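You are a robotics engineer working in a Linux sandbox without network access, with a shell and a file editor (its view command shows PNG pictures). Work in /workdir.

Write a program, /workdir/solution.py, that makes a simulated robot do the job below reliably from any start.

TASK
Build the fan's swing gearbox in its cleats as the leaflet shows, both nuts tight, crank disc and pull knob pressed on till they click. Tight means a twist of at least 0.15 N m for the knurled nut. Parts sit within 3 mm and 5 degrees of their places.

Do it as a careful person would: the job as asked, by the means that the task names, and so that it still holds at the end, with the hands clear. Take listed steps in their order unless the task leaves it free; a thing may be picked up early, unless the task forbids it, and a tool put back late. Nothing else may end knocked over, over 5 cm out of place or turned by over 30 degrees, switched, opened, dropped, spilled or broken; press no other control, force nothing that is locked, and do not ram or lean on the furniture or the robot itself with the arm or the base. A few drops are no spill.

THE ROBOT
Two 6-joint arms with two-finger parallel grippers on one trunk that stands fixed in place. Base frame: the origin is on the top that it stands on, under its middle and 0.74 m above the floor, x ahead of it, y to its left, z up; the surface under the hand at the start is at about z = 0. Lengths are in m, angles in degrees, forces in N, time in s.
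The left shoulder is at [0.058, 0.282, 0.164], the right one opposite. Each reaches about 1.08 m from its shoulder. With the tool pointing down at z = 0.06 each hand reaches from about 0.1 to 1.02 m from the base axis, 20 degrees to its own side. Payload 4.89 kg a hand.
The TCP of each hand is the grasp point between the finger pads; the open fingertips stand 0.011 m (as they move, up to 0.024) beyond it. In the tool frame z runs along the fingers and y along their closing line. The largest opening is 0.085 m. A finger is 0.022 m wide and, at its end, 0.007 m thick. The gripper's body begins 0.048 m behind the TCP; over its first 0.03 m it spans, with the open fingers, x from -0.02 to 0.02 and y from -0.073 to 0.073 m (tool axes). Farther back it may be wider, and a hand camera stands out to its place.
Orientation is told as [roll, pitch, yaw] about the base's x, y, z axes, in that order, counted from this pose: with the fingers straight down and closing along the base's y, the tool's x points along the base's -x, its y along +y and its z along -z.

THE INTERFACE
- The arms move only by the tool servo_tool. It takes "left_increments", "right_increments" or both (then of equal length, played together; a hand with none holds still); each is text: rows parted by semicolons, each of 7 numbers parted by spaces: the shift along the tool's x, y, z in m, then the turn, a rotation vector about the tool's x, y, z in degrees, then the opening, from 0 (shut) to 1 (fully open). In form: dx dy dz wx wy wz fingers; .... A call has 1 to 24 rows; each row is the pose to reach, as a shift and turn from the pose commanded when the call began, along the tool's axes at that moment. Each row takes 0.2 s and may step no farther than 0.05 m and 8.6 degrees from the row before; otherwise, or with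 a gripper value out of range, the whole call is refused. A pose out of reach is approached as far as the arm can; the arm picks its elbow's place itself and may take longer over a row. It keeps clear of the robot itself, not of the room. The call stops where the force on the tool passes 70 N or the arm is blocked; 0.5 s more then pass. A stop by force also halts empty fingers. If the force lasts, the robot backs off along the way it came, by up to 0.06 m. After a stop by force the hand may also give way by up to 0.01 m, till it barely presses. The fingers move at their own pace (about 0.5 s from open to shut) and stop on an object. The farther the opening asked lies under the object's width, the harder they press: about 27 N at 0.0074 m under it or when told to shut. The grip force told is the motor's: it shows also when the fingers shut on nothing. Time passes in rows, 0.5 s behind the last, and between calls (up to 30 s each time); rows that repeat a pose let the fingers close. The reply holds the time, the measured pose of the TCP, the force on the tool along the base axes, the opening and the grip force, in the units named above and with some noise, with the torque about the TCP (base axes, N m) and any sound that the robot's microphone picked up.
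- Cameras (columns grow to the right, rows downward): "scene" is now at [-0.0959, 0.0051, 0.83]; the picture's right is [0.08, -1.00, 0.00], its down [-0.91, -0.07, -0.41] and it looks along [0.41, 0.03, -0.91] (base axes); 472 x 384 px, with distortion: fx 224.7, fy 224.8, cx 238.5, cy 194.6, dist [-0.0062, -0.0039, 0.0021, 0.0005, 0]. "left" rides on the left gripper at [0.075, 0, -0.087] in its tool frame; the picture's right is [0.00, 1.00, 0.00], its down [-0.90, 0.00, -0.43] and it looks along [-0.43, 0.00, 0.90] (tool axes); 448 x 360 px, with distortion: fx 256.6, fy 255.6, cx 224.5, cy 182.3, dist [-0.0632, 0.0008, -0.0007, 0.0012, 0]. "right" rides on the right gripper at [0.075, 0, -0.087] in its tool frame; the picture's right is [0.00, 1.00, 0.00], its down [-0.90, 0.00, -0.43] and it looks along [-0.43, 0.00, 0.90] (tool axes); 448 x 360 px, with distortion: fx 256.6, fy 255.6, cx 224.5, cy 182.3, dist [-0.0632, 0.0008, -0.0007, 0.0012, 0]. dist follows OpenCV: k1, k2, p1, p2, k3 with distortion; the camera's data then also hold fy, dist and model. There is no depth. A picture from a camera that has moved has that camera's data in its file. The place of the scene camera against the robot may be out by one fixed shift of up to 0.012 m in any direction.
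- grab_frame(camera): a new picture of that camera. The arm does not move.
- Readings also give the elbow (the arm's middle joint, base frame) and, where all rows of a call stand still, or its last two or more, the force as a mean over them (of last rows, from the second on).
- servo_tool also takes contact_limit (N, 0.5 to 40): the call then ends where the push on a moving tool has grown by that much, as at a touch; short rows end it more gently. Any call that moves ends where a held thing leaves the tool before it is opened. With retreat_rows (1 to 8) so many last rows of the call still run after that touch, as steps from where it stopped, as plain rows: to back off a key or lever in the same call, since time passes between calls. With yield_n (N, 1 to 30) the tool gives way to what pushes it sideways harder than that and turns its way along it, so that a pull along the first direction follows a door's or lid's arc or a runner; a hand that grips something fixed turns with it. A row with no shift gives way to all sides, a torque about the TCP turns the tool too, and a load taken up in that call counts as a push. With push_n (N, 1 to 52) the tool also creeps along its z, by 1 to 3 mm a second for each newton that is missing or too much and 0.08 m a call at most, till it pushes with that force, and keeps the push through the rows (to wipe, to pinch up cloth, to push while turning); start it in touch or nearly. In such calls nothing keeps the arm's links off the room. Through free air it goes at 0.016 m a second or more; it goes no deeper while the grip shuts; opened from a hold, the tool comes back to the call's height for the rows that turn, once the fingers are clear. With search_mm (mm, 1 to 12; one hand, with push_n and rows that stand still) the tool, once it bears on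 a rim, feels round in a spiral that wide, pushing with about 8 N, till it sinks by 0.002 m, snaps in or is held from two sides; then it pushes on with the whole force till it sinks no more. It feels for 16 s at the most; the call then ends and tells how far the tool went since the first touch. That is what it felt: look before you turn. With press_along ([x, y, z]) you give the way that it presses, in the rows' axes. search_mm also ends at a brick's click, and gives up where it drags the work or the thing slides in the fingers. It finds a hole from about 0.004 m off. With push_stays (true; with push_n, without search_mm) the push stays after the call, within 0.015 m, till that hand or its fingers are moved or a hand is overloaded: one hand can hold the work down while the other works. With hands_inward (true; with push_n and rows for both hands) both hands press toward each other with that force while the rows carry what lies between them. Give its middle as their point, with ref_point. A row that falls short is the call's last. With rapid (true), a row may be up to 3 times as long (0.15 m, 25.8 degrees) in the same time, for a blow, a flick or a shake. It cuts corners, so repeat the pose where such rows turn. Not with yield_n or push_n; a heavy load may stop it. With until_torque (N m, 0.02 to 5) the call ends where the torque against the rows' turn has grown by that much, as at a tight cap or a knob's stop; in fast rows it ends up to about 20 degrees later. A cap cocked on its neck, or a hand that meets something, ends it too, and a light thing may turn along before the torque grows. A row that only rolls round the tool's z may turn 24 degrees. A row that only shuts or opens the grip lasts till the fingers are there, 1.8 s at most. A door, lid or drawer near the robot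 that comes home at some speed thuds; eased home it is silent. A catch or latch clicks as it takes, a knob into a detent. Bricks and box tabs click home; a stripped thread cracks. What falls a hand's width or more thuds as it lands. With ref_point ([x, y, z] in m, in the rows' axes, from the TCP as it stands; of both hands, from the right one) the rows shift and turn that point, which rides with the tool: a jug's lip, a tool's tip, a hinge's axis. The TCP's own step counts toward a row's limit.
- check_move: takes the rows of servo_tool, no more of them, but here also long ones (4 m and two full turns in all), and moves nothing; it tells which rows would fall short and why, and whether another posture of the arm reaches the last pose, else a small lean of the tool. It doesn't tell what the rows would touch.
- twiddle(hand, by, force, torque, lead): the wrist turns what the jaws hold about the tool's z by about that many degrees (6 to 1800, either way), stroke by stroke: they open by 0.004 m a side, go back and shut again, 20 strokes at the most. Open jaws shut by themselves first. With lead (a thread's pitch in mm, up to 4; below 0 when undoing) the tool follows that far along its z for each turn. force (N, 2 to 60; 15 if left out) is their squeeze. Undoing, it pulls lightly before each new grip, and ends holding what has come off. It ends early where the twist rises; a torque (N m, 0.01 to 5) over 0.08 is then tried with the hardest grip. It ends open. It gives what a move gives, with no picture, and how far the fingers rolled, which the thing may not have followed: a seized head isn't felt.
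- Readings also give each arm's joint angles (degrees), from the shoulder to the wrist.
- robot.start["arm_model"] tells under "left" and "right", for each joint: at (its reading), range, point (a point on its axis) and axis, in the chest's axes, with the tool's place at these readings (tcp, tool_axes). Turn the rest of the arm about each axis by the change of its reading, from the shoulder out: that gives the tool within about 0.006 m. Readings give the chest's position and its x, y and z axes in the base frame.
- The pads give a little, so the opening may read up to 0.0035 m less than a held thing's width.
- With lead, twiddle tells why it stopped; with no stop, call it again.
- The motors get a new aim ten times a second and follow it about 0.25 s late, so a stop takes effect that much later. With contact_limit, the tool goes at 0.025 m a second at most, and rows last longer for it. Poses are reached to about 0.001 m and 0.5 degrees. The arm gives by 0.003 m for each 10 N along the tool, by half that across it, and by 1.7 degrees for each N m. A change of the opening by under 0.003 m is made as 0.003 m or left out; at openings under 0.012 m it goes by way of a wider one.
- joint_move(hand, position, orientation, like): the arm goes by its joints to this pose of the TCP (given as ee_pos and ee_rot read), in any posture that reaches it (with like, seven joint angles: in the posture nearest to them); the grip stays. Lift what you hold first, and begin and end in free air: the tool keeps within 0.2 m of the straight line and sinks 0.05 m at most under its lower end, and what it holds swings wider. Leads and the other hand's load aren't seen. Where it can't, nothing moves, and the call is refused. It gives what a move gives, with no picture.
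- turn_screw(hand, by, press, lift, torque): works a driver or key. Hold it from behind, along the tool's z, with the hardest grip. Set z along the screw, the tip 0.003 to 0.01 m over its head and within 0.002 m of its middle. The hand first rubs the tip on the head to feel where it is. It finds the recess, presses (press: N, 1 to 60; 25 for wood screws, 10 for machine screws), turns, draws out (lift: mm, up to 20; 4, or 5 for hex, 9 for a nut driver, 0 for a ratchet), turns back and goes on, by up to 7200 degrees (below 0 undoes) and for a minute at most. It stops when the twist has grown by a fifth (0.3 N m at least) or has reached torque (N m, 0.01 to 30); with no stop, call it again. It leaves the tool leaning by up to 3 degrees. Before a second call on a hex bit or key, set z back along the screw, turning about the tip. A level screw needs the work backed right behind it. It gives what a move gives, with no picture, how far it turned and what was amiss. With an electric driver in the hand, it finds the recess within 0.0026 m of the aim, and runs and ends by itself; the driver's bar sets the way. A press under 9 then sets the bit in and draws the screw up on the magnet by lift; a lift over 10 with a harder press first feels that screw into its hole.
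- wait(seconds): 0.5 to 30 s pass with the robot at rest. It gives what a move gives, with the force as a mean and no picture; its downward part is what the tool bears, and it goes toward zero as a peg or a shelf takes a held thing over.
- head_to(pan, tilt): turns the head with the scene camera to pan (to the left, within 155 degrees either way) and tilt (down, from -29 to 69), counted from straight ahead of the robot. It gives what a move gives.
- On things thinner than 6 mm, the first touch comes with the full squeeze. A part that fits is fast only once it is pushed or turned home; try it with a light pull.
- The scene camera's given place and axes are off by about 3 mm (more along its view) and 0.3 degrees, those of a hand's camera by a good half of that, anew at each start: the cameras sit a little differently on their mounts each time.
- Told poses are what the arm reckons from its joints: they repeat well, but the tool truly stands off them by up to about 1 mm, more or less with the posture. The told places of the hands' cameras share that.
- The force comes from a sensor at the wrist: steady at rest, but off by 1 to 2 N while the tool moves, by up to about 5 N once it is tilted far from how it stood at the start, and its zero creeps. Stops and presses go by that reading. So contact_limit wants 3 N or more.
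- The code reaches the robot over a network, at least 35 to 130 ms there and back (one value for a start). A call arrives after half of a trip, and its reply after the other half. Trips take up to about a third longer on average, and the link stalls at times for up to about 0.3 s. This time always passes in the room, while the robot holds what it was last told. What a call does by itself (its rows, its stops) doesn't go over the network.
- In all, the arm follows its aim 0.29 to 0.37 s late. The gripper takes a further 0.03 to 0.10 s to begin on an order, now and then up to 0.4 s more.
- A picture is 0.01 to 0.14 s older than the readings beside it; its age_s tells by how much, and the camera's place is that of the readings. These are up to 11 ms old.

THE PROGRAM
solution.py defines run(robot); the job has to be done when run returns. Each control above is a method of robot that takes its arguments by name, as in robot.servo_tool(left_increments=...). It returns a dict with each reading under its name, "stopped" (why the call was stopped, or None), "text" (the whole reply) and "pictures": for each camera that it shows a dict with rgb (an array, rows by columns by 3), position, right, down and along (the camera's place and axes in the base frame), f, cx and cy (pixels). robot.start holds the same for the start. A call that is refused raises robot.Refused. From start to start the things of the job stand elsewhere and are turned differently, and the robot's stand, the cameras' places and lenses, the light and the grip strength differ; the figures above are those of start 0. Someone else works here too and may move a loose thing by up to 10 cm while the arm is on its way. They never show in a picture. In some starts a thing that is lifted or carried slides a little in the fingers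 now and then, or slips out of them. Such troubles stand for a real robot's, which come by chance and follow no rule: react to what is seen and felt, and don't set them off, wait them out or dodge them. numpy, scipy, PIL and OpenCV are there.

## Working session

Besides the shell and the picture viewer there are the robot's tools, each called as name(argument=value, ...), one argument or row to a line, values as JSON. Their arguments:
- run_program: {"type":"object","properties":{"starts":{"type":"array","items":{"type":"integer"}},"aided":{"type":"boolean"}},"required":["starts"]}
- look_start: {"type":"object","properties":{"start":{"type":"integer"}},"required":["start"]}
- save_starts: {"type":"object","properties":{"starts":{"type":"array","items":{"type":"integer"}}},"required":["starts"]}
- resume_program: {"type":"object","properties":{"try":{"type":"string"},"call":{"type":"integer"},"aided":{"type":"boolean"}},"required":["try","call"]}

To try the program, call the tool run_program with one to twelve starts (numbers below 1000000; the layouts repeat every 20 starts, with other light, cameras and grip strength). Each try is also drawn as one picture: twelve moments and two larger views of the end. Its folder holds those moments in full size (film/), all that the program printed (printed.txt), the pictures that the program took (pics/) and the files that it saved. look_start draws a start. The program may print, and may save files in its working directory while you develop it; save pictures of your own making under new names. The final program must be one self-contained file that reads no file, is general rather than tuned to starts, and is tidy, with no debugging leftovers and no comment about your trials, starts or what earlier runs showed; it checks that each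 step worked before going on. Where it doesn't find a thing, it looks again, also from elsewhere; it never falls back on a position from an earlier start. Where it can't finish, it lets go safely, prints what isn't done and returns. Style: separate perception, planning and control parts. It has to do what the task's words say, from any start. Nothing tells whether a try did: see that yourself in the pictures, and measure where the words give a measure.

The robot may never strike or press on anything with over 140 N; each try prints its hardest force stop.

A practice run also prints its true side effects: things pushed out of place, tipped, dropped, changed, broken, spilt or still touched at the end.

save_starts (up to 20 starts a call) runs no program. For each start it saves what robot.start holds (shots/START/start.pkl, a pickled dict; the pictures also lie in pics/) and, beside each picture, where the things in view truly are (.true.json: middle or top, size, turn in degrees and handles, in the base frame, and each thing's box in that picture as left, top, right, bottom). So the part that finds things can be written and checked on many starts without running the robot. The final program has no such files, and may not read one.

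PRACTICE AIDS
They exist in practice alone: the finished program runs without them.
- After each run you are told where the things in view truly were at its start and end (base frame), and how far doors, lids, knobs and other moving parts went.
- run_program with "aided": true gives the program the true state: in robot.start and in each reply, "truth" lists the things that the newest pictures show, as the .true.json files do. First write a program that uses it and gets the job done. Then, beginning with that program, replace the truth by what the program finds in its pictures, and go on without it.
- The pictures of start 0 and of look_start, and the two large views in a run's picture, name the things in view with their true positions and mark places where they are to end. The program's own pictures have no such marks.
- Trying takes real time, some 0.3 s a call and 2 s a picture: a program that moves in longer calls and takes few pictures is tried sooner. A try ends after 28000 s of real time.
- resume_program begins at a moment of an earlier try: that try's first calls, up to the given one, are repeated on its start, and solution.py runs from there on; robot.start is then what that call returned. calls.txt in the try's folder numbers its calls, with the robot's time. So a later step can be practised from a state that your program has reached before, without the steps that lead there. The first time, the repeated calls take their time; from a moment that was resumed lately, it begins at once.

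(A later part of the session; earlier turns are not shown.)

run_program(
  starts=[52,53,54,55,56,57,58,59,60,61,62,63],
)

```text
start 52: the program ran to its end; ended at 1238 s after 1002 calls; force stops 0; side effects: none; picture: runs/033_start52/film.png
truly, at the start (base frame, m): worm shaft middle [0.227, 0.085, 0.039], turned -90.0 degrees; bearing block middle [0.207, 0.15, 0.03], turned -90.0 degrees; bearing block middle [0.262, 0.15, 0.03], turned -90.0 degrees; large crank gear middle [0.322, 0.09, 0.047], turned -90.0 degrees; pinion spindle middle [0.327, 0.16, 0.05], turned -90.0 degrees; worm wheel middle [0.217, 0.22, 0.032], turned -90.0 degrees; clutch ring middle [0.287, 0.22, 0.028], turned -90.0 degrees; gearbox cover middle [0.317, -0.185, 0.039], turned -90.0 degrees; knurled nut middle [0.207, -0.285, 0.031], turned -90.0 degrees; knurled nut middle [0.267, -0.285, 0.031], turned -90.0 degrees; crank disc middle [0.217, -0.16, 0.035], turned -90.0 degrees; pull knob middle [0.217, -0.22, 0.04], turned -90.0 degrees; leaflet middle [0.597, -0.035, 0.133], turned -90.0 degrees; blue job board middle [0.327, -0.035, 0.02], turned -90.0 degrees
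truly, at the end (base frame, m): worm shaft middle [0.243, -0.004, 0.044], turned -91.0 degrees; bearing block middle [0.223, -0.003, 0.053], turned -91.0 degrees; bearing block middle [0.261, -0.003, 0.053], turned -91.0 degrees; large crank gear middle [0.242, -0.053, 0.053], turned -91.0 degrees; pinion spindle middle [0.242, -0.025, 0.055], turned -89.0 degrees; worm wheel middle [0.242, -0.025, 0.047], turned -91.0 degrees; clutch ring middle [0.242, -0.025, 0.058], turned -91.0 degrees; gearbox cover middle [0.242, -0.035, 0.051], turned -90.0 degrees; knurled nut middle [0.243, 0.02, 0.072], turned -111.0 degrees; knurled nut middle [0.242, -0.09, 0.072], turned -120.0 degrees; crank disc middle [0.242, -0.053, 0.077], turned -89.0 degrees; pull knob middle [0.242, -0.025, 0.086], turned -90.0 degrees; blue work shorts middle [0.49, -0.547, 0.004], its own corners (two of the hem, then the upper outer ends) [[0.254, -0.363, 0.002], [0.253, -0.374, 0.008], [0.731, -0.492, 0.007], [0.731, -0.488, -0.002]], the middle of its top edge [0.73, -0.687, 0.0], 53% lying open; leaflet middle [0.597, -0.035, 0.133], turned -90.0 degrees; blue job board middle [0.327, -0.035, 0.02], turned -90.0 degrees; gear case middle [0.242, -0.035, 0.05], turned -91.0 degrees
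The gearbox is built.
 real 1498 cpu 48

start 53: the program ran to its end; ended at 1173 s after 945 calls; force stops 0; side effects: none; picture: runs/033_start53/film.png
truly, at the start (base frame, m): worm shaft middle [0.227, 0.085, 0.039], turned -90.0 degrees; bearing block middle [0.207, 0.15, 0.03], turned -90.0 degrees; bearing block middle [0.262, 0.15, 0.03], turned -90.0 degrees; large crank gear middle [0.322, 0.09, 0.047], turned -90.0 degrees; pinion spindle middle [0.327, 0.16, 0.05], turned -90.0 degrees; worm wheel middle [0.217, 0.22, 0.032], turned -90.0 degrees; clutch ring middle [0.287, 0.22, 0.028], turned -90.0 degrees; gearbox cover middle [0.317, -0.185, 0.039], turned -90.0 degrees; knurled nut middle [0.207, -0.285, 0.031], turned -90.0 degrees; knurled nut middle [0.267, -0.285, 0.031], turned -90.0 degrees; crank disc middle [0.217, -0.16, 0.035], turned -90.0 degrees; pull knob middle [0.217, -0.22, 0.04], turned -90.0 degrees; leaflet middle [0.597, -0.035, 0.133], turned -90.0 degrees; blue job board middle [0.327, -0.035, 0.02], turned -90.0 degrees; gear case middle [0.242, -0.035, 0.05], turned -90.0 degrees
truly, at the end (base frame, m): worm shaft middle [0.243, -0.004, 0.044], turned -91.0 degrees; bearing block middle [0.262, -0.004, 0.053], turned -90.0 degrees; bearing block middle [0.224, -0.004, 0.053], turned -90.0 degrees; large crank gear middle [0.242, -0.053, 0.053], turned -90.0 degrees; pinion spindle middle [0.243, -0.025, 0.055], turned -90.0 degrees; worm wheel middle [0.243, -0.025, 0.047], turned -90.0 degrees; clutch ring middle [0.243, -0.025, 0.058], turned -90.0 degrees; gearbox cover middle [0.243, -0.035, 0.051], turned -90.0 degrees; knurled nut middle [0.242, 0.02, 0.072], turned -122.0 degrees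; knurled nut middle [0.243, -0.09, 0.072], turned -122.0 degrees; crank disc middle [0.242, -0.053, 0.077], turned -90.0 degrees; pull knob middle [0.243, -0.025, 0.086], turned -90.0 degrees; blue work shorts middle [0.49, -0.547, 0.004], its own corners (two of the hem, then the upper outer ends) [[0.254, -0.363, 0.002], [0.253, -0.374, 0.008], [0.731, -0.492, 0.007], [0.731, -0.488, -0.002]], the middle of its top edge [0.73, -0.687, 0.0], 53% lying open; leaflet middle [0.597, -0.035, 0.133], turned -90.0 degrees; blue job board middle [0.327, -0.035, 0.02], turned -90.0 degrees; gear case middle [0.242, -0.035, 0.05], turned -90.0 degrees
The gearbox is built.
 real 1401 cpu 47

start 54: the program ran to its end; ended at 1330 s after 997 calls; force stops 0; side effects: none; picture: runs/033_start54/film.png
truly, at the start (base frame, m): worm shaft middle [0.227, 0.085, 0.039], turned -90.0 degrees; bearing block middle [0.207, 0.15, 0.03], turned -90.0 degrees; bearing block middle [0.262, 0.15, 0.03], turned -90.0 degrees; large crank gear middle [0.322, 0.09, 0.047], turned -90.0 degrees; pinion spindle middle [0.327, 0.16, 0.05], turned -90.0 degrees; worm wheel middle [0.217, 0.22, 0.032], turned -90.0 degrees; clutch ring middle [0.287, 0.22, 0.028], turned -90.0 degrees; gearbox cover middle [0.317, -0.185, 0.039], turned -90.0 degrees; knurled nut middle [0.207, -0.285, 0.031], turned -90.0 degrees; knurled nut middle [0.267, -0.285, 0.031], turned -90.0 degrees; crank disc middle [0.217, -0.16, 0.035], turned -90.0 degrees; pull knob middle [0.217, -0.22, 0.04], turned -90.0 degrees; leaflet middle [0.597, -0.035, 0.133], turned -90.0 degrees; blue job board middle [0.327, -0.035, 0.02], turned -90.0 degrees
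truly, at the end (base frame, m): worm shaft middle [0.242, -0.003, 0.044], turned -90.0 degrees; bearing block middle [0.223, -0.003, 0.053], turned -91.0 degrees; bearing block middle [0.261, -0.003, 0.053], turned -90.0 degrees; large crank gear middle [0.242, -0.052, 0.053], turned -90.0 degrees; pinion spindle middle [0.242, -0.025, 0.055], turned -91.0 degrees; worm wheel middle [0.242, -0.025, 0.047], turned -91.0 degrees; clutch ring middle [0.242, -0.025, 0.058], turned -91.0 degrees; gearbox cover middle [0.242, -0.034, 0.051], turned -91.0 degrees; knurled nut middle [0.243, 0.02, 0.072], turned -124.0 degrees; knurled nut middle [0.242, -0.09, 0.072], turned -117.0 degrees; crank disc middle [0.242, -0.052, 0.077], turned -90.0 degrees; pull knob middle [0.242, -0.024, 0.086], turned -90.0 degrees; blue work shorts middle [0.49, -0.547, 0.004], its own corners (two of the hem, then the upper outer ends) [[0.254, -0.363, 0.002], [0.253, -0.374, 0.008], [0.731, -0.492, 0.007], [0.731, -0.488, -0.002]], the middle of its top edge [0.73, -0.687, 0.0], 53% lying open; leaflet middle [0.597, -0.035, 0.133], turned -90.0 degrees; blue job board middle [0.327, -0.035, 0.02], turned -90.0 degrees; gear case middle [0.242, -0.035, 0.05], turned -90.0 degrees
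The gearbox is built.
 real 1593 cpu 48

start 55: the program ran to its end; ended at 1300 s after 1007 calls; force stops 0; side effects: none; picture: runs/033_start55/film.png
truly, at the start (base frame, m): worm shaft middle [0.227, 0.085, 0.039], turned -90.0 degrees; bearing block middle [0.207, 0.15, 0.03], turned -90.0 degrees; bearing block middle [0.262, 0.15, 0.03], turned -90.0 degrees; large crank gear middle [0.322, 0.09, 0.047], turned -90.0 degrees; pinion spindle middle [0.327, 0.16, 0.05], turned -90.0 degrees; worm wheel middle [0.217, 0.22, 0.032], turned -90.0 degrees; clutch ring middle [0.287, 0.22, 0.028], turned -90.0 degrees; gearbox cover middle [0.317, -0.185, 0.039], turned -90.0 degrees; knurled nut middle [0.207, -0.285, 0.031], turned -90.0 degrees; knurled nut middle [0.267, -0.285, 0.031], turned -90.0 degrees; crank disc middle [0.217, -0.16, 0.035], turned -90.0 degrees; pull knob middle [0.217, -0.22, 0.04], turned -90.0 degrees; leaflet middle [0.597, -0.035, 0.133], turned -90.0 degrees; blue job board middle [0.327, -0.035, 0.02], turned -90.0 degrees; gear case middle [0.242, -0.035, 0.05], turned -90.0 degrees
truly, at the end (base frame, m): worm shaft middle [0.241, -0.003, 0.044], turned -90.0 degrees; bearing block middle [0.223, -0.003, 0.053], turned -90.0 degrees; bearing block middle [0.261, -0.003, 0.053], turned -90.0 degrees; large crank gear middle [0.242, -0.053, 0.053], turned -90.0 degrees; pinion spindle middle [0.242, -0.025, 0.055], turned -90.0 degrees; worm wheel middle [0.242, -0.025, 0.047], turned -90.0 degrees; clutch ring middle [0.242, -0.025, 0.058], turned -90.0 degrees; gearbox cover middle [0.242, -0.035, 0.051], turned -90.0 degrees; knurled nut middle [0.242, 0.02, 0.072], turned -125.0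 degrees; knurled nut middle [0.242, -0.09, 0.072], turned -125.0 degrees; crank disc middle [0.242, -0.053, 0.077], turned -90.0 degrees; pull knob middle [0.242, -0.025, 0.086], turned -90.0 degrees; blue work shorts middle [0.49, -0.547, 0.004], its own corners (two of the hem, then the upper outer ends) [[0.254, -0.363, 0.002], [0.253, -0.374, 0.008], [0.731, -0.492, 0.007], [0.731, -0.488, -0.002]], the middle of its top edge [0.73, -0.687, 0.0], 53% lying open; leaflet middle [0.597, -0.035, 0.133], turned -90.0 degrees; blue job board middle [0.327, -0.035, 0.02], turned -90.0 degrees; gear case middle [0.242, -0.035, 0.05], turned -90.0 degrees
The gearbox is built.
 real 1532 cpu 86

start 56: the program ran to its end; ended at 1351 s after 1034 calls; force stops 0; side effects: none; picture: runs/033_start56/film.png
truly, at the start (base frame, m): worm shaft middle [0.227, 0.085, 0.039], turned -90.0 degrees; bearing block middle [0.262, 0.15, 0.03], turned -90.0 degrees; large crank gear middle [0.322, 0.09, 0.047], turned -90.0 degrees; pinion spindle middle [0.327, 0.16, 0.05], turned -90.0 degrees; worm wheel middle [0.217, 0.22, 0.032], turned -90.0 degrees; clutch ring middle [0.287, 0.22, 0.028], turned -90.0 degrees; gearbox cover middle [0.317, -0.185, 0.039], turned -90.0 degrees; knurled nut middle [0.207, -0.285, 0.031], turned -90.0 degrees; knurled nut middle [0.267, -0.285, 0.031], turned -90.0 degrees; crank disc middle [0.217, -0.16, 0.035], turned -90.0 degrees; pull knob middle [0.217, -0.22, 0.04], turned -90.0 degrees; leaflet middle [0.597, -0.035, 0.133], turned -90.0 degrees
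truly, at the end (base frame, m): worm shaft middle [0.242, -0.004, 0.044], turned -90.0 degrees; bearing block middle [0.224, -0.004, 0.053], turned -90.0 degrees; bearing block middle [0.262, -0.004, 0.053], turned -90.0 degrees; large crank gear middle [0.242, -0.053, 0.053], turned -90.0 degrees; pinion spindle middle [0.242, -0.025, 0.055], turned -90.0 degrees; worm wheel middle [0.242, -0.025, 0.047], turned -90.0 degrees; clutch ring middle [0.242, -0.025, 0.058], turned -90.0 degrees; gearbox cover middle [0.242, -0.035, 0.051], turned -90.0 degrees; knurled nut middle [0.242, 0.02, 0.072], turned -124.0 degrees; knurled nut middle [0.242, -0.09, 0.072], turned -119.0 degrees; crank disc middle [0.242, -0.053, 0.077], turned -90.0 degrees; pull knob middle [0.242, -0.025, 0.086], turned -90.0 degrees; blue work shorts middle [0.49, -0.547, 0.004], its own corners (two of the hem, then the upper outer ends) [[0.254, -0.363, 0.002], [0.253, -0.374, 0.008], [0.731, -0.492, 0.007], [0.731, -0.488, -0.002]], the middle of its top edge [0.73, -0.687, 0.0], 53% lying open; leaflet middle [0.597, -0.035, 0.133], turned -90.0 degrees; blue job board middle [0.327, -0.035, 0.02], turned -90.0 degrees; gear case middle [0.242, -0.035, 0.05], turned -90.0 degrees
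The gearbox is built.
 real 1651 cpu 73

start 57: the program ran to its end; ended at 1239 s after 958 calls; force stops 0; side effects: none; picture: runs/033_start57/film.png
truly, at the start (base frame, m): worm shaft middle [0.227, 0.085, 0.039], turned -90.0 degrees; bearing block middle [0.207, 0.15, 0.03], turned -90.0 degrees; bearing block middle [0.262, 0.15, 0.03], turned -90.0 degrees; large crank gear middle [0.322, 0.09, 0.047], turned -90.0 degrees; pinion spindle middle [0.327, 0.16, 0.05], turned -90.0 degrees; worm wheel middle [0.217, 0.22, 0.032], turned -90.0 degrees; clutch ring middle [0.287, 0.22, 0.028], turned -90.0 degrees; gearbox cover middle [0.317, -0.185, 0.039], turned -90.0 degrees; knurled nut middle [0.207, -0.285, 0.031], turned -90.0 degrees; knurled nut middle [0.267, -0.285, 0.031], turned -90.0 degrees; crank disc middle [0.217, -0.16, 0.035], turned -90.0 degrees; pull knob middle [0.217, -0.22, 0.04], turned -90.0 degrees; leaflet middle [0.597, -0.035, 0.133], turned -90.0 degrees; blue job board middle [0.327, -0.035, 0.02], turned -90.0 degrees
truly, at the end (base frame, m): worm shaft middle [0.242, -0.003, 0.044], turned -91.0 degrees; bearing block middle [0.223, -0.003, 0.053], turned -91.0 degrees; bearing block middle [0.261, -0.003, 0.053], turned -90.0 degrees; large crank gear middle [0.242, -0.052, 0.053], turned -91.0 degrees; pinion spindle middle [0.242, -0.025, 0.055], turned -91.0 degrees; worm wheel middle [0.242, -0.025, 0.047], turned -91.0 degrees; clutch ring middle [0.242, -0.025, 0.058], turned -112.0 degrees; gearbox cover middle [0.242, -0.035, 0.051], turned -91.0 degrees; knurled nut middle [0.243, 0.02, 0.072], turned -122.0 degrees; knurled nut middle [0.242, -0.09, 0.072], turned -121.0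 degrees; crank disc middle [0.242, -0.052, 0.077], turned -90.0 degrees; pull knob middle [0.242, -0.025, 0.086], turned -90.0 degrees; blue work shorts middle [0.49, -0.547, 0.004], its own corners (two of the hem, then the upper outer ends) [[0.254, -0.363, 0.002], [0.253, -0.374, 0.008], [0.731, -0.492, 0.007], [0.731, -0.488, -0.002]], the middle of its top edge [0.73, -0.687, 0.0], 53% lying open; leaflet middle [0.597, -0.035, 0.133], turned -90.0 degrees; blue job board middle [0.327, -0.035, 0.02], turned -90.0 degrees; gear case middle [0.242, -0.035, 0.05], turned -90.0 degrees
The gearbox is built.
 real 1453 cpu 48

start 58: the program ran to its end; ended at 1236 s after 975 calls; force stops 0; side effects: none; picture: runs/033_start58/film.png
truly, at the start (base frame, m): worm shaft middle [0.227, 0.085, 0.039], turned -90.0 degrees; bearing block middle [0.207, 0.15, 0.03], turned -90.0 degrees; bearing block middle [0.262, 0.15, 0.03], turned -90.0 degrees; large crank gear middle [0.322, 0.09, 0.047], turned -90.0 degrees; pinion spindle middle [0.327, 0.16, 0.05], turned -90.0 degrees; worm wheel middle [0.217, 0.22, 0.032], turned -90.0 degrees; clutch ring middle [0.287, 0.22, 0.028], turned -90.0 degrees; gearbox cover middle [0.317, -0.185, 0.039], turned -90.0 degrees; knurled nut middle [0.207, -0.285, 0.031], turned -90.0 degrees; knurled nut middle [0.267, -0.285, 0.031], turned -90.0 degrees; crank disc middle [0.217, -0.16, 0.035], turned -90.0 degrees; pull knob middle [0.217, -0.22, 0.04], turned -90.0 degrees; leaflet middle [0.597, -0.035, 0.133], turned -90.0 degrees; blue job board middle [0.327, -0.035, 0.02], turned -90.0 degrees
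truly, at the end (base frame, m): worm shaft middle [0.242, -0.003, 0.044], turned -89.0 degrees; bearing block middle [0.223, -0.004, 0.053], turned -89.0 degrees; bearing block middle [0.261, -0.003, 0.053], turned -90.0 degrees; large crank gear middle [0.242, -0.053, 0.053], turned -89.0 degrees; pinion spindle middle [0.242, -0.025, 0.055], turned -90.0 degrees; worm wheel middle [0.242, -0.025, 0.047], turned -90.0 degrees; clutch ring middle [0.242, -0.025, 0.058], turned -90.0 degrees; gearbox cover middle [0.242, -0.035, 0.051], turned -90.0 degrees; knurled nut middle [0.242, 0.02, 0.072], turned -122.0 degrees; knurled nut middle [0.243, -0.09, 0.072], turned -119.0 degrees; crank disc middle [0.242, -0.053, 0.077], turned -89.0 degrees; pull knob middle [0.242, -0.025, 0.086], turned -90.0 degrees; blue work shorts middle [0.49, -0.547, 0.004], its own corners (two of the hem, then the upper outer ends) [[0.254, -0.363, 0.002], [0.253, -0.374, 0.008], [0.731, -0.492, 0.007], [0.731, -0.488, -0.002]], the middle of its top edge [0.73, -0.687, 0.0], 53% lying open; leaflet middle [0.597, -0.035, 0.133], turned -90.0 degrees; blue job board middle [0.327, -0.035, 0.02], turned -90.0 degrees; gear case middle [0.242, -0.035, 0.05], turned -90.0 degrees
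The gearbox is built.
 real 1444 cpu 46

start 59: the program ran to its end; ended at 1168 s after 984 calls; force stops 0; side effects: none; picture: runs/033_start59/film.png
truly, at the start (base frame, m): worm shaft middle [0.227, 0.085, 0.039], turned -90.0 degrees; bearing block middle [0.207, 0.15, 0.03], turned -90.0 degrees; bearing block middle [0.262, 0.15, 0.03], turned -90.0 degrees; large crank gear middle [0.322, 0.09, 0.047], turned -90.0 degrees; pinion spindle middle [0.327, 0.16, 0.05], turned -90.0 degrees; worm wheel middle [0.217, 0.22, 0.032], turned -90.0 degrees; clutch ring middle [0.287, 0.22, 0.028], turned -90.0 degrees; gearbox cover middle [0.317, -0.185, 0.039], turned -90.0 degrees; knurled nut middle [0.207, -0.285, 0.031], turned -90.0 degrees; knurled nut middle [0.267, -0.285, 0.031], turned -90.0 degrees; crank disc middle [0.217, -0.16, 0.035], turned -90.0 degrees; pull knob middle [0.217, -0.22, 0.04], turned -90.0 degrees; leaflet middle [0.597, -0.035, 0.133], turned -90.0 degrees; blue job board middle [0.327, -0.035, 0.02], turned -90.0 degrees
truly, at the end (base frame, m): worm shaft middle [0.241, -0.003, 0.044], turned -90.0 degrees; bearing block middle [0.223, -0.003, 0.053], turned -91.0 degrees; bearing block middle [0.261, -0.003, 0.053], turned -90.0 degrees; large crank gear middle [0.242, -0.052, 0.053], turned -91.0 degrees; pinion spindle middle [0.242, -0.025, 0.055], turned -91.0 degrees; worm wheel middle [0.242, -0.025, 0.047], turned -91.0 degrees; clutch ring middle [0.242, -0.024, 0.058], turned -91.0 degrees; gearbox cover middle [0.242, -0.034, 0.051], turned -91.0 degrees; knurled nut middle [0.242, 0.02, 0.072], turned -120.0 degrees; knurled nut middle [0.242, -0.09, 0.072], turned -118.0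 degrees; crank disc middle [0.242, -0.052, 0.077], turned -90.0 degrees; pull knob middle [0.242, -0.025, 0.086], turned -90.0 degrees; blue work shorts middle [0.49, -0.547, 0.004], its own corners (two of the hem, then the upper outer ends) [[0.254, -0.363, 0.002], [0.253, -0.374, 0.008], [0.731, -0.492, 0.007], [0.731, -0.488, -0.002]], the middle of its top edge [0.73, -0.687, 0.0], 53% lying open; leaflet middle [0.597, -0.035, 0.133], turned -90.0 degrees; blue job board middle [0.327, -0.035, 0.02], turned -90.0 degrees; gear case middle [0.242, -0.035, 0.05], turned -90.0 degrees
The gearbox is built.
 real 1461 cpu 47

start 60: the program ran to its end; ended at 1278 s after 1029 calls; force stops 0; side effects: none; picture: runs/033_start60/film.png
truly, at the start (base frame, m): worm shaft middle [0.227, 0.085, 0.039], turned -90.0 degrees; bearing block middle [0.262, 0.15, 0.03], turned -90.0 degrees; large crank gear middle [0.322, 0.09, 0.047], turned -90.0 degrees; pinion spindle middle [0.327, 0.16, 0.05], turned -90.0 degrees; worm wheel middle [0.217, 0.22, 0.032], turned -90.0 degrees; clutch ring middle [0.287, 0.22, 0.028], turned -90.0 degrees; gearbox cover middle [0.317, -0.185, 0.039], turned -90.0 degrees; knurled nut middle [0.207, -0.285, 0.031], turned -90.0 degrees; knurled nut middle [0.267, -0.285, 0.031], turned -90.0 degrees; crank disc middle [0.217, -0.16, 0.035], turned -90.0 degrees; pull knob middle [0.217, -0.22, 0.04], turned -90.0 degrees; leaflet middle [0.599, -0.051, 0.133], turned -91.0 degrees; blue work shorts middle [0.49, -0.547, 0.004], its own corners (two of the hem, then the upper outer ends) [[0.254, -0.363, 0.002], [0.253, -0.374, 0.008], [0.731, -0.492, 0.007], [0.731, -0.488, -0.002]], the middle of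 its top edge [0.73, -0.687, 0.0], 53% lying open; blue job board middle [0.327, -0.035, 0.02], turned -90.0 degrees
truly, at the end (base frame, m): worm shaft middle [0.242, -0.003, 0.044], turned -90.0 degrees; bearing block middle [0.223, -0.003, 0.053], turned -90.0 degrees; bearing block middle [0.261, -0.003, 0.053], turned -91.0 degrees; large crank gear middle [0.242, -0.053, 0.053], turned -91.0 degrees; pinion spindle middle [0.242, -0.025, 0.055], turned -76.0 degrees; worm wheel middle [0.242, -0.025, 0.047], turned -91.0 degrees; clutch ring middle [0.242, -0.025, 0.058], turned -91.0 degrees; gearbox cover middle [0.242, -0.035, 0.051], turned -90.0 degrees; knurled nut middle [0.243, 0.02, 0.072], turned -110.0 degrees; knurled nut middle [0.242, -0.09, 0.072], turned -122.0 degrees; crank disc middle [0.242, -0.053, 0.077], turned -87.0 degrees; pull knob middle [0.242, -0.025, 0.086], turned -90.0 degrees; blue work shorts middle [0.49, -0.547, 0.004], its own corners (two of the hem, then the upper outer ends) [[0.254, -0.363, 0.002], [0.253, -0.374, 0.008], [0.731, -0.492, 0.007], [0.731, -0.488, -0.002]], the middle of its top edge [0.73, -0.687, 0.0], 53% lying open; leaflet middle [0.599, -0.051, 0.133], turned -91.0 degrees; blue job board middle [0.327, -0.035, 0.02], turned -90.0 degrees; gear case middle [0.242, -0.035, 0.05], turned -90.0 degrees
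The gearbox is built.
 real 1564 cpu 51

start 61: the program ran to its end; ended at 1418 s after 1023 calls; force stops 0; side effects: none; picture: runs/033_start61/film.png
truly, at the start (base frame, m): worm shaft middle [0.227, 0.185, 0.039], turned -90.0 degrees; bearing block middle [0.207, 0.25, 0.03], turned -90.0 degrees; bearing block middle [0.262, 0.25, 0.03], turned -90.0 degrees; large crank gear middle [0.322, 0.19, 0.047], turned -90.0 degrees; pinion spindle middle [0.327, 0.26, 0.05], turned -90.0 degrees; clutch ring middle [0.287, 0.32, 0.028], turned -90.0 degrees; gearbox cover middle [0.317, -0.085, 0.039], turned -90.0 degrees; knurled nut middle [0.207, -0.185, 0.031], turned -90.0 degrees; knurled nut middle [0.267, -0.185, 0.031], turned -90.0 degrees; crank disc middle [0.217, -0.06, 0.035], turned -90.0 degrees; pull knob middle [0.217, -0.12, 0.04], turned -90.0 degrees; leaflet middle [0.601, 0.048, 0.133], turned -91.0 degrees; blue job board middle [0.327, 0.065, 0.02], turned -90.0 degrees; gear case middle [0.242, 0.065, 0.05], turned -90.0 degrees
truly, at the end (base frame, m): worm shaft middle [0.243, 0.097, 0.044], turned -91.0 degrees; bearing block middle [0.224, 0.097, 0.053], turned -91.0 degrees; bearing block middle [0.261, 0.097, 0.053], turned -91.0 degrees; large crank gear middle [0.242, 0.047, 0.053], turned -90.0 degrees; pinion spindle middle [0.242, 0.075, 0.055], turned -91.0 degrees; worm wheel middle [0.242, 0.075, 0.047], turned -90.0 degrees; clutch ring middle [0.242, 0.075, 0.058], turned -89.0 degrees; gearbox cover middle [0.243, 0.065, 0.051], turned -91.0 degrees; knurled nut middle [0.243, 0.12, 0.072], turned -116.0 degrees; knurled nut middle [0.242, 0.01, 0.072], turned -133.0 degrees;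 crank disc middle [0.242, 0.047, 0.077], turned -91.0 degrees; pull knob middle [0.242, 0.075, 0.086], turned -90.0 degrees; blue work shorts middle [0.49, -0.447, 0.004], its own corners (two of the hem, then the upper outer ends) [[0.254, -0.263, 0.002], [0.253, -0.274, 0.008], [0.731, -0.392, 0.007], [0.731, -0.388, -0.002]], the middle of its top edge [0.73, -0.587, 0.0], 53% lying open; leaflet middle [0.601, 0.048, 0.133], turned -91.0 degrees; blue job board middle [0.327, 0.065, 0.02], turned -90.0 degrees; gear case middle [0.242, 0.065, 0.05], turned -91.0 degrees
The gearbox is built.
 real 1729 cpu 49

start 62: the program ran to its end; ended at 1172 s after 677 calls; force stops 0; side effects: none; picture: runs/033_start62/film.png
truly, at the start (base frame, m): worm shaft middle [0.227, 0.135, 0.039], turned -90.0 degrees; bearing block middle [0.207, 0.2, 0.03], turned -90.0 degrees; bearing block middle [0.262, 0.2, 0.03], turned -90.0 degrees; large crank gear middle [0.322, 0.14, 0.047], turned -90.0 degrees; pinion spindle middle [0.327, 0.21, 0.05], turned -90.0 degrees; worm wheel middle [0.217, 0.27, 0.032], turned -90.0 degrees; clutch ring middle [0.287, 0.27, 0.028], turned -90.0 degrees; gearbox cover middle [0.317, -0.135, 0.039], turned -90.0 degrees; knurled nut middle [0.207, -0.235, 0.031], turned -90.0 degrees; knurled nut middle [0.267, -0.235, 0.031], turned -90.0 degrees; crank disc middle [0.217, -0.11, 0.035], turned -90.0 degrees; pull knob middle [0.217, -0.17, 0.04], turned -90.0 degrees; leaflet middle [0.602, 0.016, 0.133], turned -90.0 degrees; blue job board middle [0.327, 0.015, 0.02], turned -90.0 degrees; gear case middle [0.242, 0.015, 0.05], turned -90.0 degrees
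truly, at the end (base frame, m): worm shaft middle [0.243, 0.047, 0.044], turned -90.0 degrees; bearing block middle [0.223, 0.047, 0.053], turned -89.0 degrees; bearing block middle [0.261, 0.047, 0.053], turned -90.0 degrees; large crank gear middle [0.242, -0.003, 0.053], turned -89.0 degrees; pinion spindle middle [0.242, 0.025, 0.055], turned -89.0 degrees; worm wheel middle [0.242, 0.026, 0.047], turned -89.0 degrees; clutch ring middle [0.242, 0.026, 0.058], turned -89.0 degrees; gearbox cover middle [0.243, 0.015, 0.051], turned -89.0 degrees; knurled nut middle [0.242, 0.07, 0.072], turned -119.0 degrees; knurled nut middle [0.243, -0.04, 0.072], turned -119.0 degrees; crank disc middle [0.242, -0.003, 0.077], turned -90.0 degrees; pull knob middle [0.242, 0.025, 0.086], turned -90.0 degrees; blue work shorts middle [0.49, -0.497, 0.004], its own corners (two of the hem, then the upper outer ends) [[0.254, -0.313, 0.002], [0.253, -0.324, 0.008], [0.731, -0.442, 0.007], [0.731, -0.438, -0.002]], the middle of its top edge [0.73, -0.637, 0.0], 53% lying open; leaflet middle [0.602, 0.016, 0.133], turned -90.0 degrees; blue job board middle [0.327, 0.015, 0.02], turned -90.0 degrees; gear case middle [0.242, 0.015, 0.05], turned -90.0 degrees
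The gearbox is built.
 real 1376 cpu 43

start 63: the program ran to its end; ended at 1554 s after 1560 calls; force stops 0; side effects: none; picture: runs/033_start63/film.png
truly, at the start (base frame, m): worm shaft middle [0.177, 0.135, 0.039], turned -90.0 degrees; bearing block middle [0.157, 0.2, 0.03], turned -90.0 degrees; bearing block middle [0.212, 0.2, 0.03], turned -90.0 degrees; large crank gear middle [0.272, 0.14, 0.047], turned -90.0 degrees; pinion spindle middle [0.277, 0.21, 0.05], turned -90.0 degrees; worm wheel middle [0.167, 0.27, 0.032], turned -90.0 degrees; clutch ring middle [0.237, 0.27, 0.028], turned -90.0 degrees; gearbox cover middle [0.267, -0.135, 0.039], turned -90.0 degrees; knurled nut middle [0.157, -0.235, 0.031], turned -90.0 degrees; knurled nut middle [0.217, -0.235, 0.031], turned -90.0 degrees; crank disc middle [0.167, -0.11, 0.035], turned -90.0 degrees; pull knob middle [0.167, -0.17, 0.04], turned -90.0 degrees; leaflet middle [0.547, 0.015, 0.133], turned -90.0 degrees; blue job board middle [0.277, 0.015, 0.02], turned -90.0 degrees
truly, at the end (base frame, m): worm shaft middle [0.193, 0.047, 0.044], turned -90.0 degrees; bearing block middle [0.174, 0.046, 0.053], turned -90.0 degrees; bearing block middle [0.212, 0.047, 0.053], turned -90.0 degrees; large crank gear middle [0.192, -0.003, 0.053], turned -89.0 degrees; pinion spindle middle [0.193, 0.025, 0.055], turned -91.0 degrees; worm wheel middle [0.193, 0.025, 0.047], turned -138.0 degrees; clutch ring middle [0.193, 0.025, 0.058], turned -90.0 degrees; gearbox cover middle [0.193, 0.015, 0.051], turned -90.0 degrees; knurled nut middle [0.192, 0.07, 0.072], turned -119.0 degrees; knurled nut middle [0.193, -0.04, 0.072], turned -125.0 degrees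; crank disc middle [0.192, -0.003, 0.077], turned -90.0 degrees; pull knob middle [0.193, 0.025, 0.086], turned -90.0 degrees; blue work shorts middle [0.44, -0.497, 0.004], its own corners (two of the hem, then the upper outer ends) [[0.204, -0.313, 0.002], [0.203, -0.324, 0.008], [0.681, -0.442, 0.007], [0.681, -0.438, -0.002]], the middle of its top edge [0.68, -0.637, 0.0], 53% lying open; leaflet middle [0.547, 0.015, 0.133], turned -90.0 degrees; blue job board middle [0.277, 0.015, 0.02], turned -90.0 degrees
The gearbox is built.
 real 1831 cpu 141
```

```bash
cd /workdir; python dev/odd.py runs/033_start* | cut -c1-170 | head -150
```

```text
== runs/033_start52
 348 v065   slid True 11.00 m0.60 est [326.5 159.1  39.8] yaw 0.0 tilt 0.4
 348 v065 lower False call 281
 360 v065 put_aside None call 288
 492 v090   load d [-0.4  0.   0. ] [ 0.  0. -0.] e0.44 est [287.2 219.5  23.9] yaw 0.1 tilt 0.1
 884 v123 rearrange None call 836
== runs/033_start53
 812 v117 rearrange None call 779
== runs/033_start54
 880 v117 rearrange None call 819
1155 v127    >> twiddle 878 ['fingers rolled: 711.0']
1188 v127    >> twiddle 884 ['fingers rolled: 127.0', 'stopped: it turns too hard, or the strokes slip, at about 0.23 N m']
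== runs/033_start55
 867 v117    >> servo_tool 802 ['stopped in row 16 (right hand): the held thing left the tool; the commanded pose is now the measured one']
 867 v117 set_down False call 802
 870 v117 put_aside None call 805
 870 v117 rearrange None call 805
 881 v120 misfit knurled nut None case [-0.  -0.1] -0.1
 893 v124 misfit knurled nut None case [-0.2 -0.2] -0.1
 905 v128   perched knurled nut [273.7 -27.3  34.4] tilt 7 yaw 70 e0.33 m1.29 merit 1.50 0 True
 905 v128 discover {'nut9': [314, -137]} gone []
 935 v131   perched knurled nut [ 314.2 -136.7   30.4] tilt 1 yaw -59 e0.85 m2.21 merit 2.60 1 False
== runs/033_start56
 197 v035    >> servo_tool 154 ['stopped in row 10 (left hand): the held thing left the tool; the commanded pose is now the measured one']
 197 v035 lower False call 154
 200 v035 put_aside None call 157
 210 v038 misfit bearing block None case [ 0.1 -0.4] -0.0
 221 v042 misfit bearing block None case [ 0.1 -0.3] -0.0
 232 v046   perched bearing block [ 290.1 -126.4   65.4] tilt 90 yaw 19 e0.56 m1.53 merit 0.00 0 True
 232 v046 discover {'block1': [284, 62]} gone []
 253 v049   perched bearing block [284.7  62.2  29.6] tilt 2 yaw 90 e0.91 m2.20 merit 2.59 1 False
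 935 v134 rearrange None call 859
1198 v144    >> twiddle 923 ['fingers rolled: 530.0']
== runs/033_start57
 877 v117 rearrange None call 792
== runs/033_start58
 881 v117 rearrange None call 807
== runs/033_start59
 138 v024   load d [-0.4 -0.  -0. ] [ 0.4 -0.  -0. ] e0.43 est [226.9  84.5  33.2] yaw 89.6 tilt 0.5
 462 v089 misfit clutch ring [0.2 0.1 0. ] 0.4deg e0.41 c0.66 case [-0.3  0.1] 0.1
 813 v117 rearrange None call 808
== runs/033_start60
 182 v032 confirm bearing block 3 None
 182 v032 discover {'block1': [322, 187]} gone []
 222 v037 rearrange None call 169
 415 v074   slid True -1.51 m0.36 est [240.6 -25.4  48.8] yaw 0.0 tilt 0.2
 918 v125 rearrange None call 856
1194 v145   slid True -0.86 m0.55 est [242.2 -52.3  86.4] yaw -90.3 tilt 0.0
== runs/033_start61
 257 v044 rearrange None call 215
 461 v079 rearrange None call 633
 884 v119    >> twiddle 831 ['fingers rolled: 519.0']
 952 v119    >> twiddle 835 ['fingers rolled: 697.0']
== runs/033_start62
 202 v036   slid True 1.00 m0.83 est [260.4  46.4  63.8] yaw 90.0 tilt 0.1
== runs/033_start63
 288 v055    >> servo_tool 230 ['stopped in row 19 (left hand): the held thing left the tool; the commanded pose is now the measured one']
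 288 v055 lower False call 230
 292 v055 put_aside None call 233
 302 v058 misfit large crank gear None case [-0.2  0.1] 0.1
 314 v062 misfit large crank gear None case [-0.1 -0.1] 0.2
 331 v066   perched large crank gear [211.   -0.5  58.5] tilt 46 yaw -108 e0.62 m1.66 merit 2.04 1 True
 331 v066 discover {'gear3': [195, -2, 46]} gone []
 356 v069   perched large crank gear [210.7  -0.6  58.4] tilt 46 yaw -108 e0.62 m1.65 merit 2.00 1 True
 356 v069 confirm large crank gear 3 [195.1  -2.5  43. ] yaw -107.9 tilt 45.7 e0.62 c0.88 b0.36
 408 v071 rearrange None call 304
 553 v096    >> servo_tool 685 ['stopped in row 2 (left hand): the held thing left the tool; the commanded pose is now the measured one']
 553 v096 take False worm wheel yaw -45 -> -45 lean 15 -> 15 hold [-2.   0.  27.1] grip 29/6 sp 12 cost 3.5 w 17.6 call 685
 557 v096 put_aside None call 688
 557 v096 rearrange None call 688
 566 v099 misfit worm wheel None case [0.3 0. ] 0.4
 578 v103 misfit worm wheel None case [0.1 0.2] 0.4
 590 v107   perched worm wheel [ 167.1 -264.1   37.4] tilt 35 yaw -82 e0.00 m1.00 merit 0.00 0 False
 590 v107 discover {'wheel5': [168, 271, 180]} gone []
 610 v110   perched worm wheel [167.6 269.8  31.4] tilt 173 yaw 16 e0.89 m2.09 merit 2.44 1 False
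 659 v112 rearrange None call 798
 669 v115   perched worm wheel [278.3  95.3  42.1] tilt 88 yaw -113 e0.70 m1.81 merit 2.16 1 False
 717 v117 rearrange None call 848
 727 v120   perched worm wheel [277.5  53.4  31.4] tilt 2 yaw 107 e0.82 m2.01 merit 2.39 1 False
1197 v164 rearrange None call 1383
1463 v182   load d [-0.2  0.  -0. ] [-0.5 -0.  -0. ] e0.43 est [ 166.7 -109.7   23.7] yaw -89.1 tilt 0.5
```

```bash
cd /workdir; cat dev/src/2_models.py
```

```text
# ======================================================================================================================
# Models of the kit, the workplace and the robot
#
# The case's frame lies under its middle on the board, x from the worm's end to the crank's. A part's frame lies under
# its middle, with the axes that it has when it is fitted.
# ======================================================================================================================

BOTH = (-1, 1)
X, Y, Z = (1, 0, 0), (0, 1, 0), (0, 0, 1)
WORM_X, SPINDLE_X, GEAR_X, STUD_X, SADDLE_Y, PIN_X = -31.5, -10.0, 18.0, 55.0, 19.0, 7.5
BOARD_X, BOARD_Y = (-300.0, 300.0), (-75.0, 245.0)
LEAFLET_SLOPE = 0.6  # It stands behind the board and leans back by at least this much for each mm of height.
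WALL_X = -635.0      # Beyond the worm's end of the board.

CLEATS = Shape(*[box((-48.1, 48.1), (s * 29.6, s * 41.6), (0, 8.6), "ts") for s in BOTH],
               *[box((s * 64.8, s * 76.7), (-21.75, 21.75), (0, 8.6), "ts") for s in BOTH])
CASE = Shape(
    Solid([(64, -24), (64, 24), (59, 29), (-59, 29), (-64, 24), (-64, -24), (-59, -29), (59, -29)], 0, 3.8, "t"),
    *[box((-47.1, 47.1), (s * 26.5, s * 29), (3.8, 11.8), "t") for s in BOTH],
    *[box((s * 44.6, s * 47.1), (-26.5, 26.5), (3.8, 11.8), "t") for s in BOTH],
    *[cylinder(6.5, (3.8, 39), at=(s * STUD_X, 0)) for s in BOTH],
    *[cylinder(2.5, (39, 51), "s", (s * STUD_X, 0)) for s in BOTH],
    *[box((WORM_X - 10.9, WORM_X + 10.9), (s * 14.6, s * 23.4), (3.8, 17), "bs") for s in BOTH],
    *[box((WORM_X + t * 3.4, WORM_X + t * 10.9), (s * 14.6, s * 23.4), (17, 23), "t") for s in BOTH for t in BOTH],
    *[cylinder(1.5, (23, 29.5), "s", (WORM_X + t * PIN_X, s * SADDLE_Y)) for s in BOTH for t in BOTH],
    cylinder(5.5, (3.8, 5), "t", (SPINDLE_X, 0)), cylinder(2, (5, 13), "s", (SPINDLE_X, 0)),
    cylinder(7.3, (3.8, 6), "t", (GEAR_X, 0)), cylinder(2.5, (6, 22), "s", (GEAR_X, 0)))
CRADLE = Shape(*[box((t * 3.9, t * 13.9), (s * 18, s * 26), (0, 16.2), "ts") for s in BOTH for t in BOTH],
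               *[box((-4, 4), (s * 18, s * 26), (0, 12.3), "") for s in BOTH])

WORM_AXIS = Pose(turn(x=-90), np.array([0, 0, 6.4]))
WORM = Shape(cylinder(2.8, (-36, 36)).put(WORM_AXIS), cylinder(6.4, (-13, 13), "s", teeth=0.5).put(WORM_AXIS))
BLOCK = Shape(box((-11.6, 11.6), (-5.1, 5.1), (0, 11), "tb"),
              *[hole(1.75, z, (s * PIN_X, 0)) for s in BOTH for z in (0, 11)])
GEAR = Shape(cylinder(22.7, (0, 6), "t", teeth=0.7), cylinder(7, (6, 32.6)), cylinder(3.9, (32.6, 44)))
SPINDLE = Shape(cylinder(6.6, (0, 11), "ts", teeth=0.8), cylinder(3, (11, 50.5), "s"), cylinder(2.4, (50.5, 51), "t"))
WHEEL = Shape(cylinder(14.3, (0, 9.3), "ts", teeth=0.6), cylinder(8, (9.3, 15)), hole(3.05, 0), hole(3.05, 15))
RING = Shape(cylinder(10, (2, 8)), cylinder(8, (0, 2), ""), hole(3.05, 8))
COVER = Shape(
    Solid([(64.1, -9.1), (64.1, 9.1), (47.1, 29.1), (-47.1, 29.1), (-64.1, 9.1), (-64.1, -9.1), (-47.1, -29.1),
           (47.1, -29.1)], 27, 29.8, "t"),
    box((-47, 47), (-29, 29), (0, 27), "bs"),
    *[hole(radius, 29.8, (x, 0)) for x, radius in ((-STUD_X, 2.8), (STUD_X, 2.8), (SPINDLE_X, 3.3), (GEAR_X, 4.35))],
    Solid([(WORM_X, -22.7), (WORM_X + 5.2, -11.8), (WORM_X - 5.2, -11.8)], 29.8, 29.8, "t"))
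NUT = Shape(cylinder(11, (4.3, 13), teeth=0.3), cylinder(6, (0, 4.3), ""), hole(2.5, 13))
DISC = Shape(cylinder(15, (10, 13.6)), cylinder(7.2, (0, 10), "bs"), cylinder(2.6, (13.6, 21.2), "ts", (10.6, 0)))
KNOB = Shape(cylinder(9.45, (22, 29.8)), cylinder(6.3, (0, 22), "bs"))


# Colours against the board's blue, in logarithms: red over green, yellow over blue, and the range of brightness.
# Polished metal may also glare white.
GLARE = (0.16, 0.26, 0.6, 2.0)
WOOD = ((0.30, 0.57, -0.7, 0.9),)
STEEL = ((0.14, 0.22, -0.8, 2.0),)
BRONZE = ((0.41, 0.75, -0.9, 1.0), GLARE)
BRASS = ((0.32, 0.85, -0.6, 1.3), (0.22, 0.55, 0.5, 2.0), GLARE)
CREAM = ((0.19, 0.37, -0.2, 2.0),)
WHITE = ((0.18, 0.31, -0.1, 2.0),)
ORANGE = ((0.61, 1.38, -0.7, 0.7),)
RED = ((1.14, 0.83, -0.9, 0.5),)
BLACK = ((0.16, 0.26, -2.0, -0.2), (0.17, 0.22, -0.2, 0.4))
PALE = (STEEL, CREAM, WHITE)  # These hardly stand out from the case and its cover.


@dataclass(frozen=True)
class Grip:
    width: float            # between the pads
    height: float           # of the point between the pads, over the part's foot
    across: tuple = None    # the direction in which the fingers must close, if it matters
    at: tuple = (0, 0)      # x and y of that point, on a part that is longer than a pad
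    depth: float = 4.0      # of the fingertips beyond that point, where there is room

    @property
    def pads(self):
        return np.array([*self.at, self.height])

    def fits(self, opening):
        return abs(opening - self.width) < 2.8


@dataclass(frozen=True, eq=False)
class Part:
    """A kind of part: how it looks, how it is held and how it goes on."""
    name: str
    shape: Shape
    colour: tuple
    grips: tuple            # it is fitted by the first; the others serve to move it about
    lead: float = 0.0       # over its seat where it first meets what guides it
    push: float = 11.0      # that it takes without sliding in the fingers
    proud: float = 0.0      # over its seat where it rests before it is fastened
    fastening: str = ""     # "thread" or "snap"
    period: float = 0.0     # the turn that leaves it the same; none for a round part
    lookalike: float = 0.0  # the turn that leaves its outline much the same
    topples: tuple = ()     # the turns about x and y by which it can come to lie otherwise than upright
    twins: tuple = ()       # those that leave it the same

    @property
    def grip(self):
        return self.grips[0]

    def most_upright(self, pose):
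        """Of the poses that come to the same as the given one, that which leans least."""
        return min([pose] + [pose @ turned_about(self.shape.centre, turn(*twin)) for twin in self.twins],
                   key=lambda twin: twin.tilt)


WORM_SHAFT = Part("worm shaft", WORM, STEEL, (Grip(72, 6.4, Y, depth=4.9), Grip(12.8, 6.4, X),
                                              *[Grip(5.6, 6.4, X, (0, y), 2.1) for y in (-32, -24, 24, 32)]),
                  6, period=180, lookalike=180, twins=tuple((0, roll) for roll in range(3, 360, 3)))
BEARING_BLOCK = Part("bearing block", BLOCK, BRONZE, (Grip(22.7, 7, X), Grip(10, 7, Y), Grip(22.7, 9, X),
                                                      *[Grip(10, 8.5, Y, (x, 0)) for x in (0, -9, 9)],
                                                      *[Grip(11, 5.5, Z, (x, 0)) for x in (0, -9, 9)]),
                     6.5, period=180, lookalike=180, topples=((90, 0), (0, 90)), twins=((180, 0),))
CRANK_GEAR = Part("large crank gear", GEAR, CREAM, (Grip(14, 22), Grip(14, 28), Grip(7.8, 39)), 16,
                  topples=((0, 116.5),))
PINION_SPINDLE = Part("pinion spindle", SPINDLE, STEEL, (Grip(6, 38), Grip(6, 24), Grip(6, 47), Grip(13, 4)), 8,
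                      push=8, topples=((0, 95.5),))
WORM_WHEEL = Part("worm wheel", WHEEL, ORANGE, (Grip(16, 13, depth=2.5), Grip(29, 6)), 41,
                  topples=((0, 90), (0, 180)))
CLUTCH_RING = Part("clutch ring", RING, RED, (Grip(19.8, 5.8),), 26, topples=((0, 90),), twins=((180, 0),))
GEARBOX_COVER = Part("cover", COVER, CREAM, (Grip(58, 18, Y), Grip(58, 25, Y)), 27, period=360, lookalike=180,
                     topples=((90, 0),))
KNURLED_NUT = Part("knurled nut", NUT, BRASS, (Grip(22.7, 8), Grip(22.7, 10.5)), 9, proud=5, fastening="thread",
                   topples=((0, 38.5), (0, 90), (0, 180)))
CRANK_DISC = Part("crank disc", DISC, BLACK, (Grip(29.4, 11),), 9, proud=1.3, fastening="snap", period=360,
                  lookalike=15, topples=((0, -50.5), (0, -161.7)))
PULL_KNOB = Part("pull knob", KNOB, WHITE, (Grip(18.9, 24), Grip(18.9, 27), Grip(12.6, 10)), 10, proud=1.3,
                 fastening="snap", topples=((0, 81.5), (0, 180)))
WORM_CRADLE = Part("cradle", CRADLE, WOOD, (), period=180, lookalike=180)


@dataclass(frozen=True, eq=False)
class Step:
    part: Part
    seat: Pose


LEAFLET = [
    Step(WORM_SHAFT, placed(WORM_X, 0, 13.6)),
    Step(BEARING_BLOCK, placed(WORM_X, SADDLE_Y, 23)),
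    Step(BEARING_BLOCK, placed(WORM_X, -SADDLE_Y, 23)),
    Step(CRANK_GEAR, placed(GEAR_X, 0, 6)),
    Step(PINION_SPINDLE, placed(SPINDLE_X, 0, 5)),
    Step(WORM_WHEEL, placed(SPINDLE_X, 0, 15)),
    Step(CLUTCH_RING, placed(SPINDLE_X, 0, 30)),
    Step(GEARBOX_COVER, placed(0, 0, 12)),
    Step(KNURLED_NUT, placed(STUD_X, 0, 42)),
    Step(KNURLED_NUT, placed(-STUD_X, 0, 42)),
    Step(CRANK_DISC, placed(GEAR_X, 0, 42)),
    Step(PULL_KNOB, placed(SPINDLE_X, 0, 46)),
]
FULLY_OPEN = 85.0
WRIST = cylinder(160, (-302, -182)).corners  # In the tool frame: the room that its links take in any posture.
ELBOW_RADIUS = 70.0


def fingertip(opening):
    """How far the fingertips stand beyond the TCP; they come forward as they close."""
    return np.sqrt(57.15 ** 2 - (opening / 2 - 5.5) ** 2) - 33.0


def gripper(opening):
    """The gripper in its tool frame, a little larger than it is: fingers, links and body."""
    tip, inner = fingertip(opening), opening / 2
    fingers = [box((-11, 11), (s * inner, s * (inner + thick)), (tip - length, tip - back), "")
               for s in BOTH for thick, back, length in ((7.5, 0, 38), (14, 4, 38))]
    links = [box((-18, 18), (s * inner, s * (inner + 30)), (tip - 60, tip - 34), "") for s in BOTH]
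    links += [box((-20, 20), (s * max(inner - 18, min(inner, 6)), s * 73), (-60, tip - 46), "") for s in BOTH]
    return Shape(*fingers, *links, box((-24, 24), (-73, 73), (-78, -48), ""))


@lru_cache(maxsize=None)
def hand(opening):
    """The gripper with its camera and the wrist behind it."""
    return Shape(*gripper(opening).solids, box((20, 100), (-30, 30), (-115, -68), ""), cylinder(48, (-220, -78), ""))


class Linkage:
    """The lengths of an arm's links, which tell where its elbow goes."""

    def __init__(self, model, chest):
        points, axes = 1000 * np.array(model["point"]), np.array(model["axis"])
        self.shoulder = points[0] + chest
        self.offset = (points[5] - points[0]) @ unit(np.cross(UP, points[4] - points[3]))
        self.upper, self.fore = (np.linalg.norm(np.cross(points[b] - points[a], axes[1])) for a, b in ((1, 3), (3, 4)))
        self.wrist = abs((points[6] - points[5]) @ axes[5])
        self.hand = abs((1000 * np.array(model["tcp"]) - points[5]) @ axes[6])

    def elbow(self, tool):
        centre = tool([0, 0, -self.hand]) - self.shoulder
        out = heading(bearing(centre) - np.degrees(np.arcsin(np.clip(self.offset / np.hypot(*centre[:2]), -1, 1))))
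        end = centre - self.wrist * unit(np.cross(tool.R[:, 2], np.cross(UP, out)))
        span = np.hypot(end @ out, end[2])
        bend = np.arccos(np.clip((self.upper ** 2 + span ** 2 - self.fore ** 2) / (2 * self.upper * span), -1, 1))
        rise = np.arctan2(end[2], end @ out) + bend
        return self.shoulder + self.upper * (np.cos(rise) * out + np.sin(rise) * UP)
```

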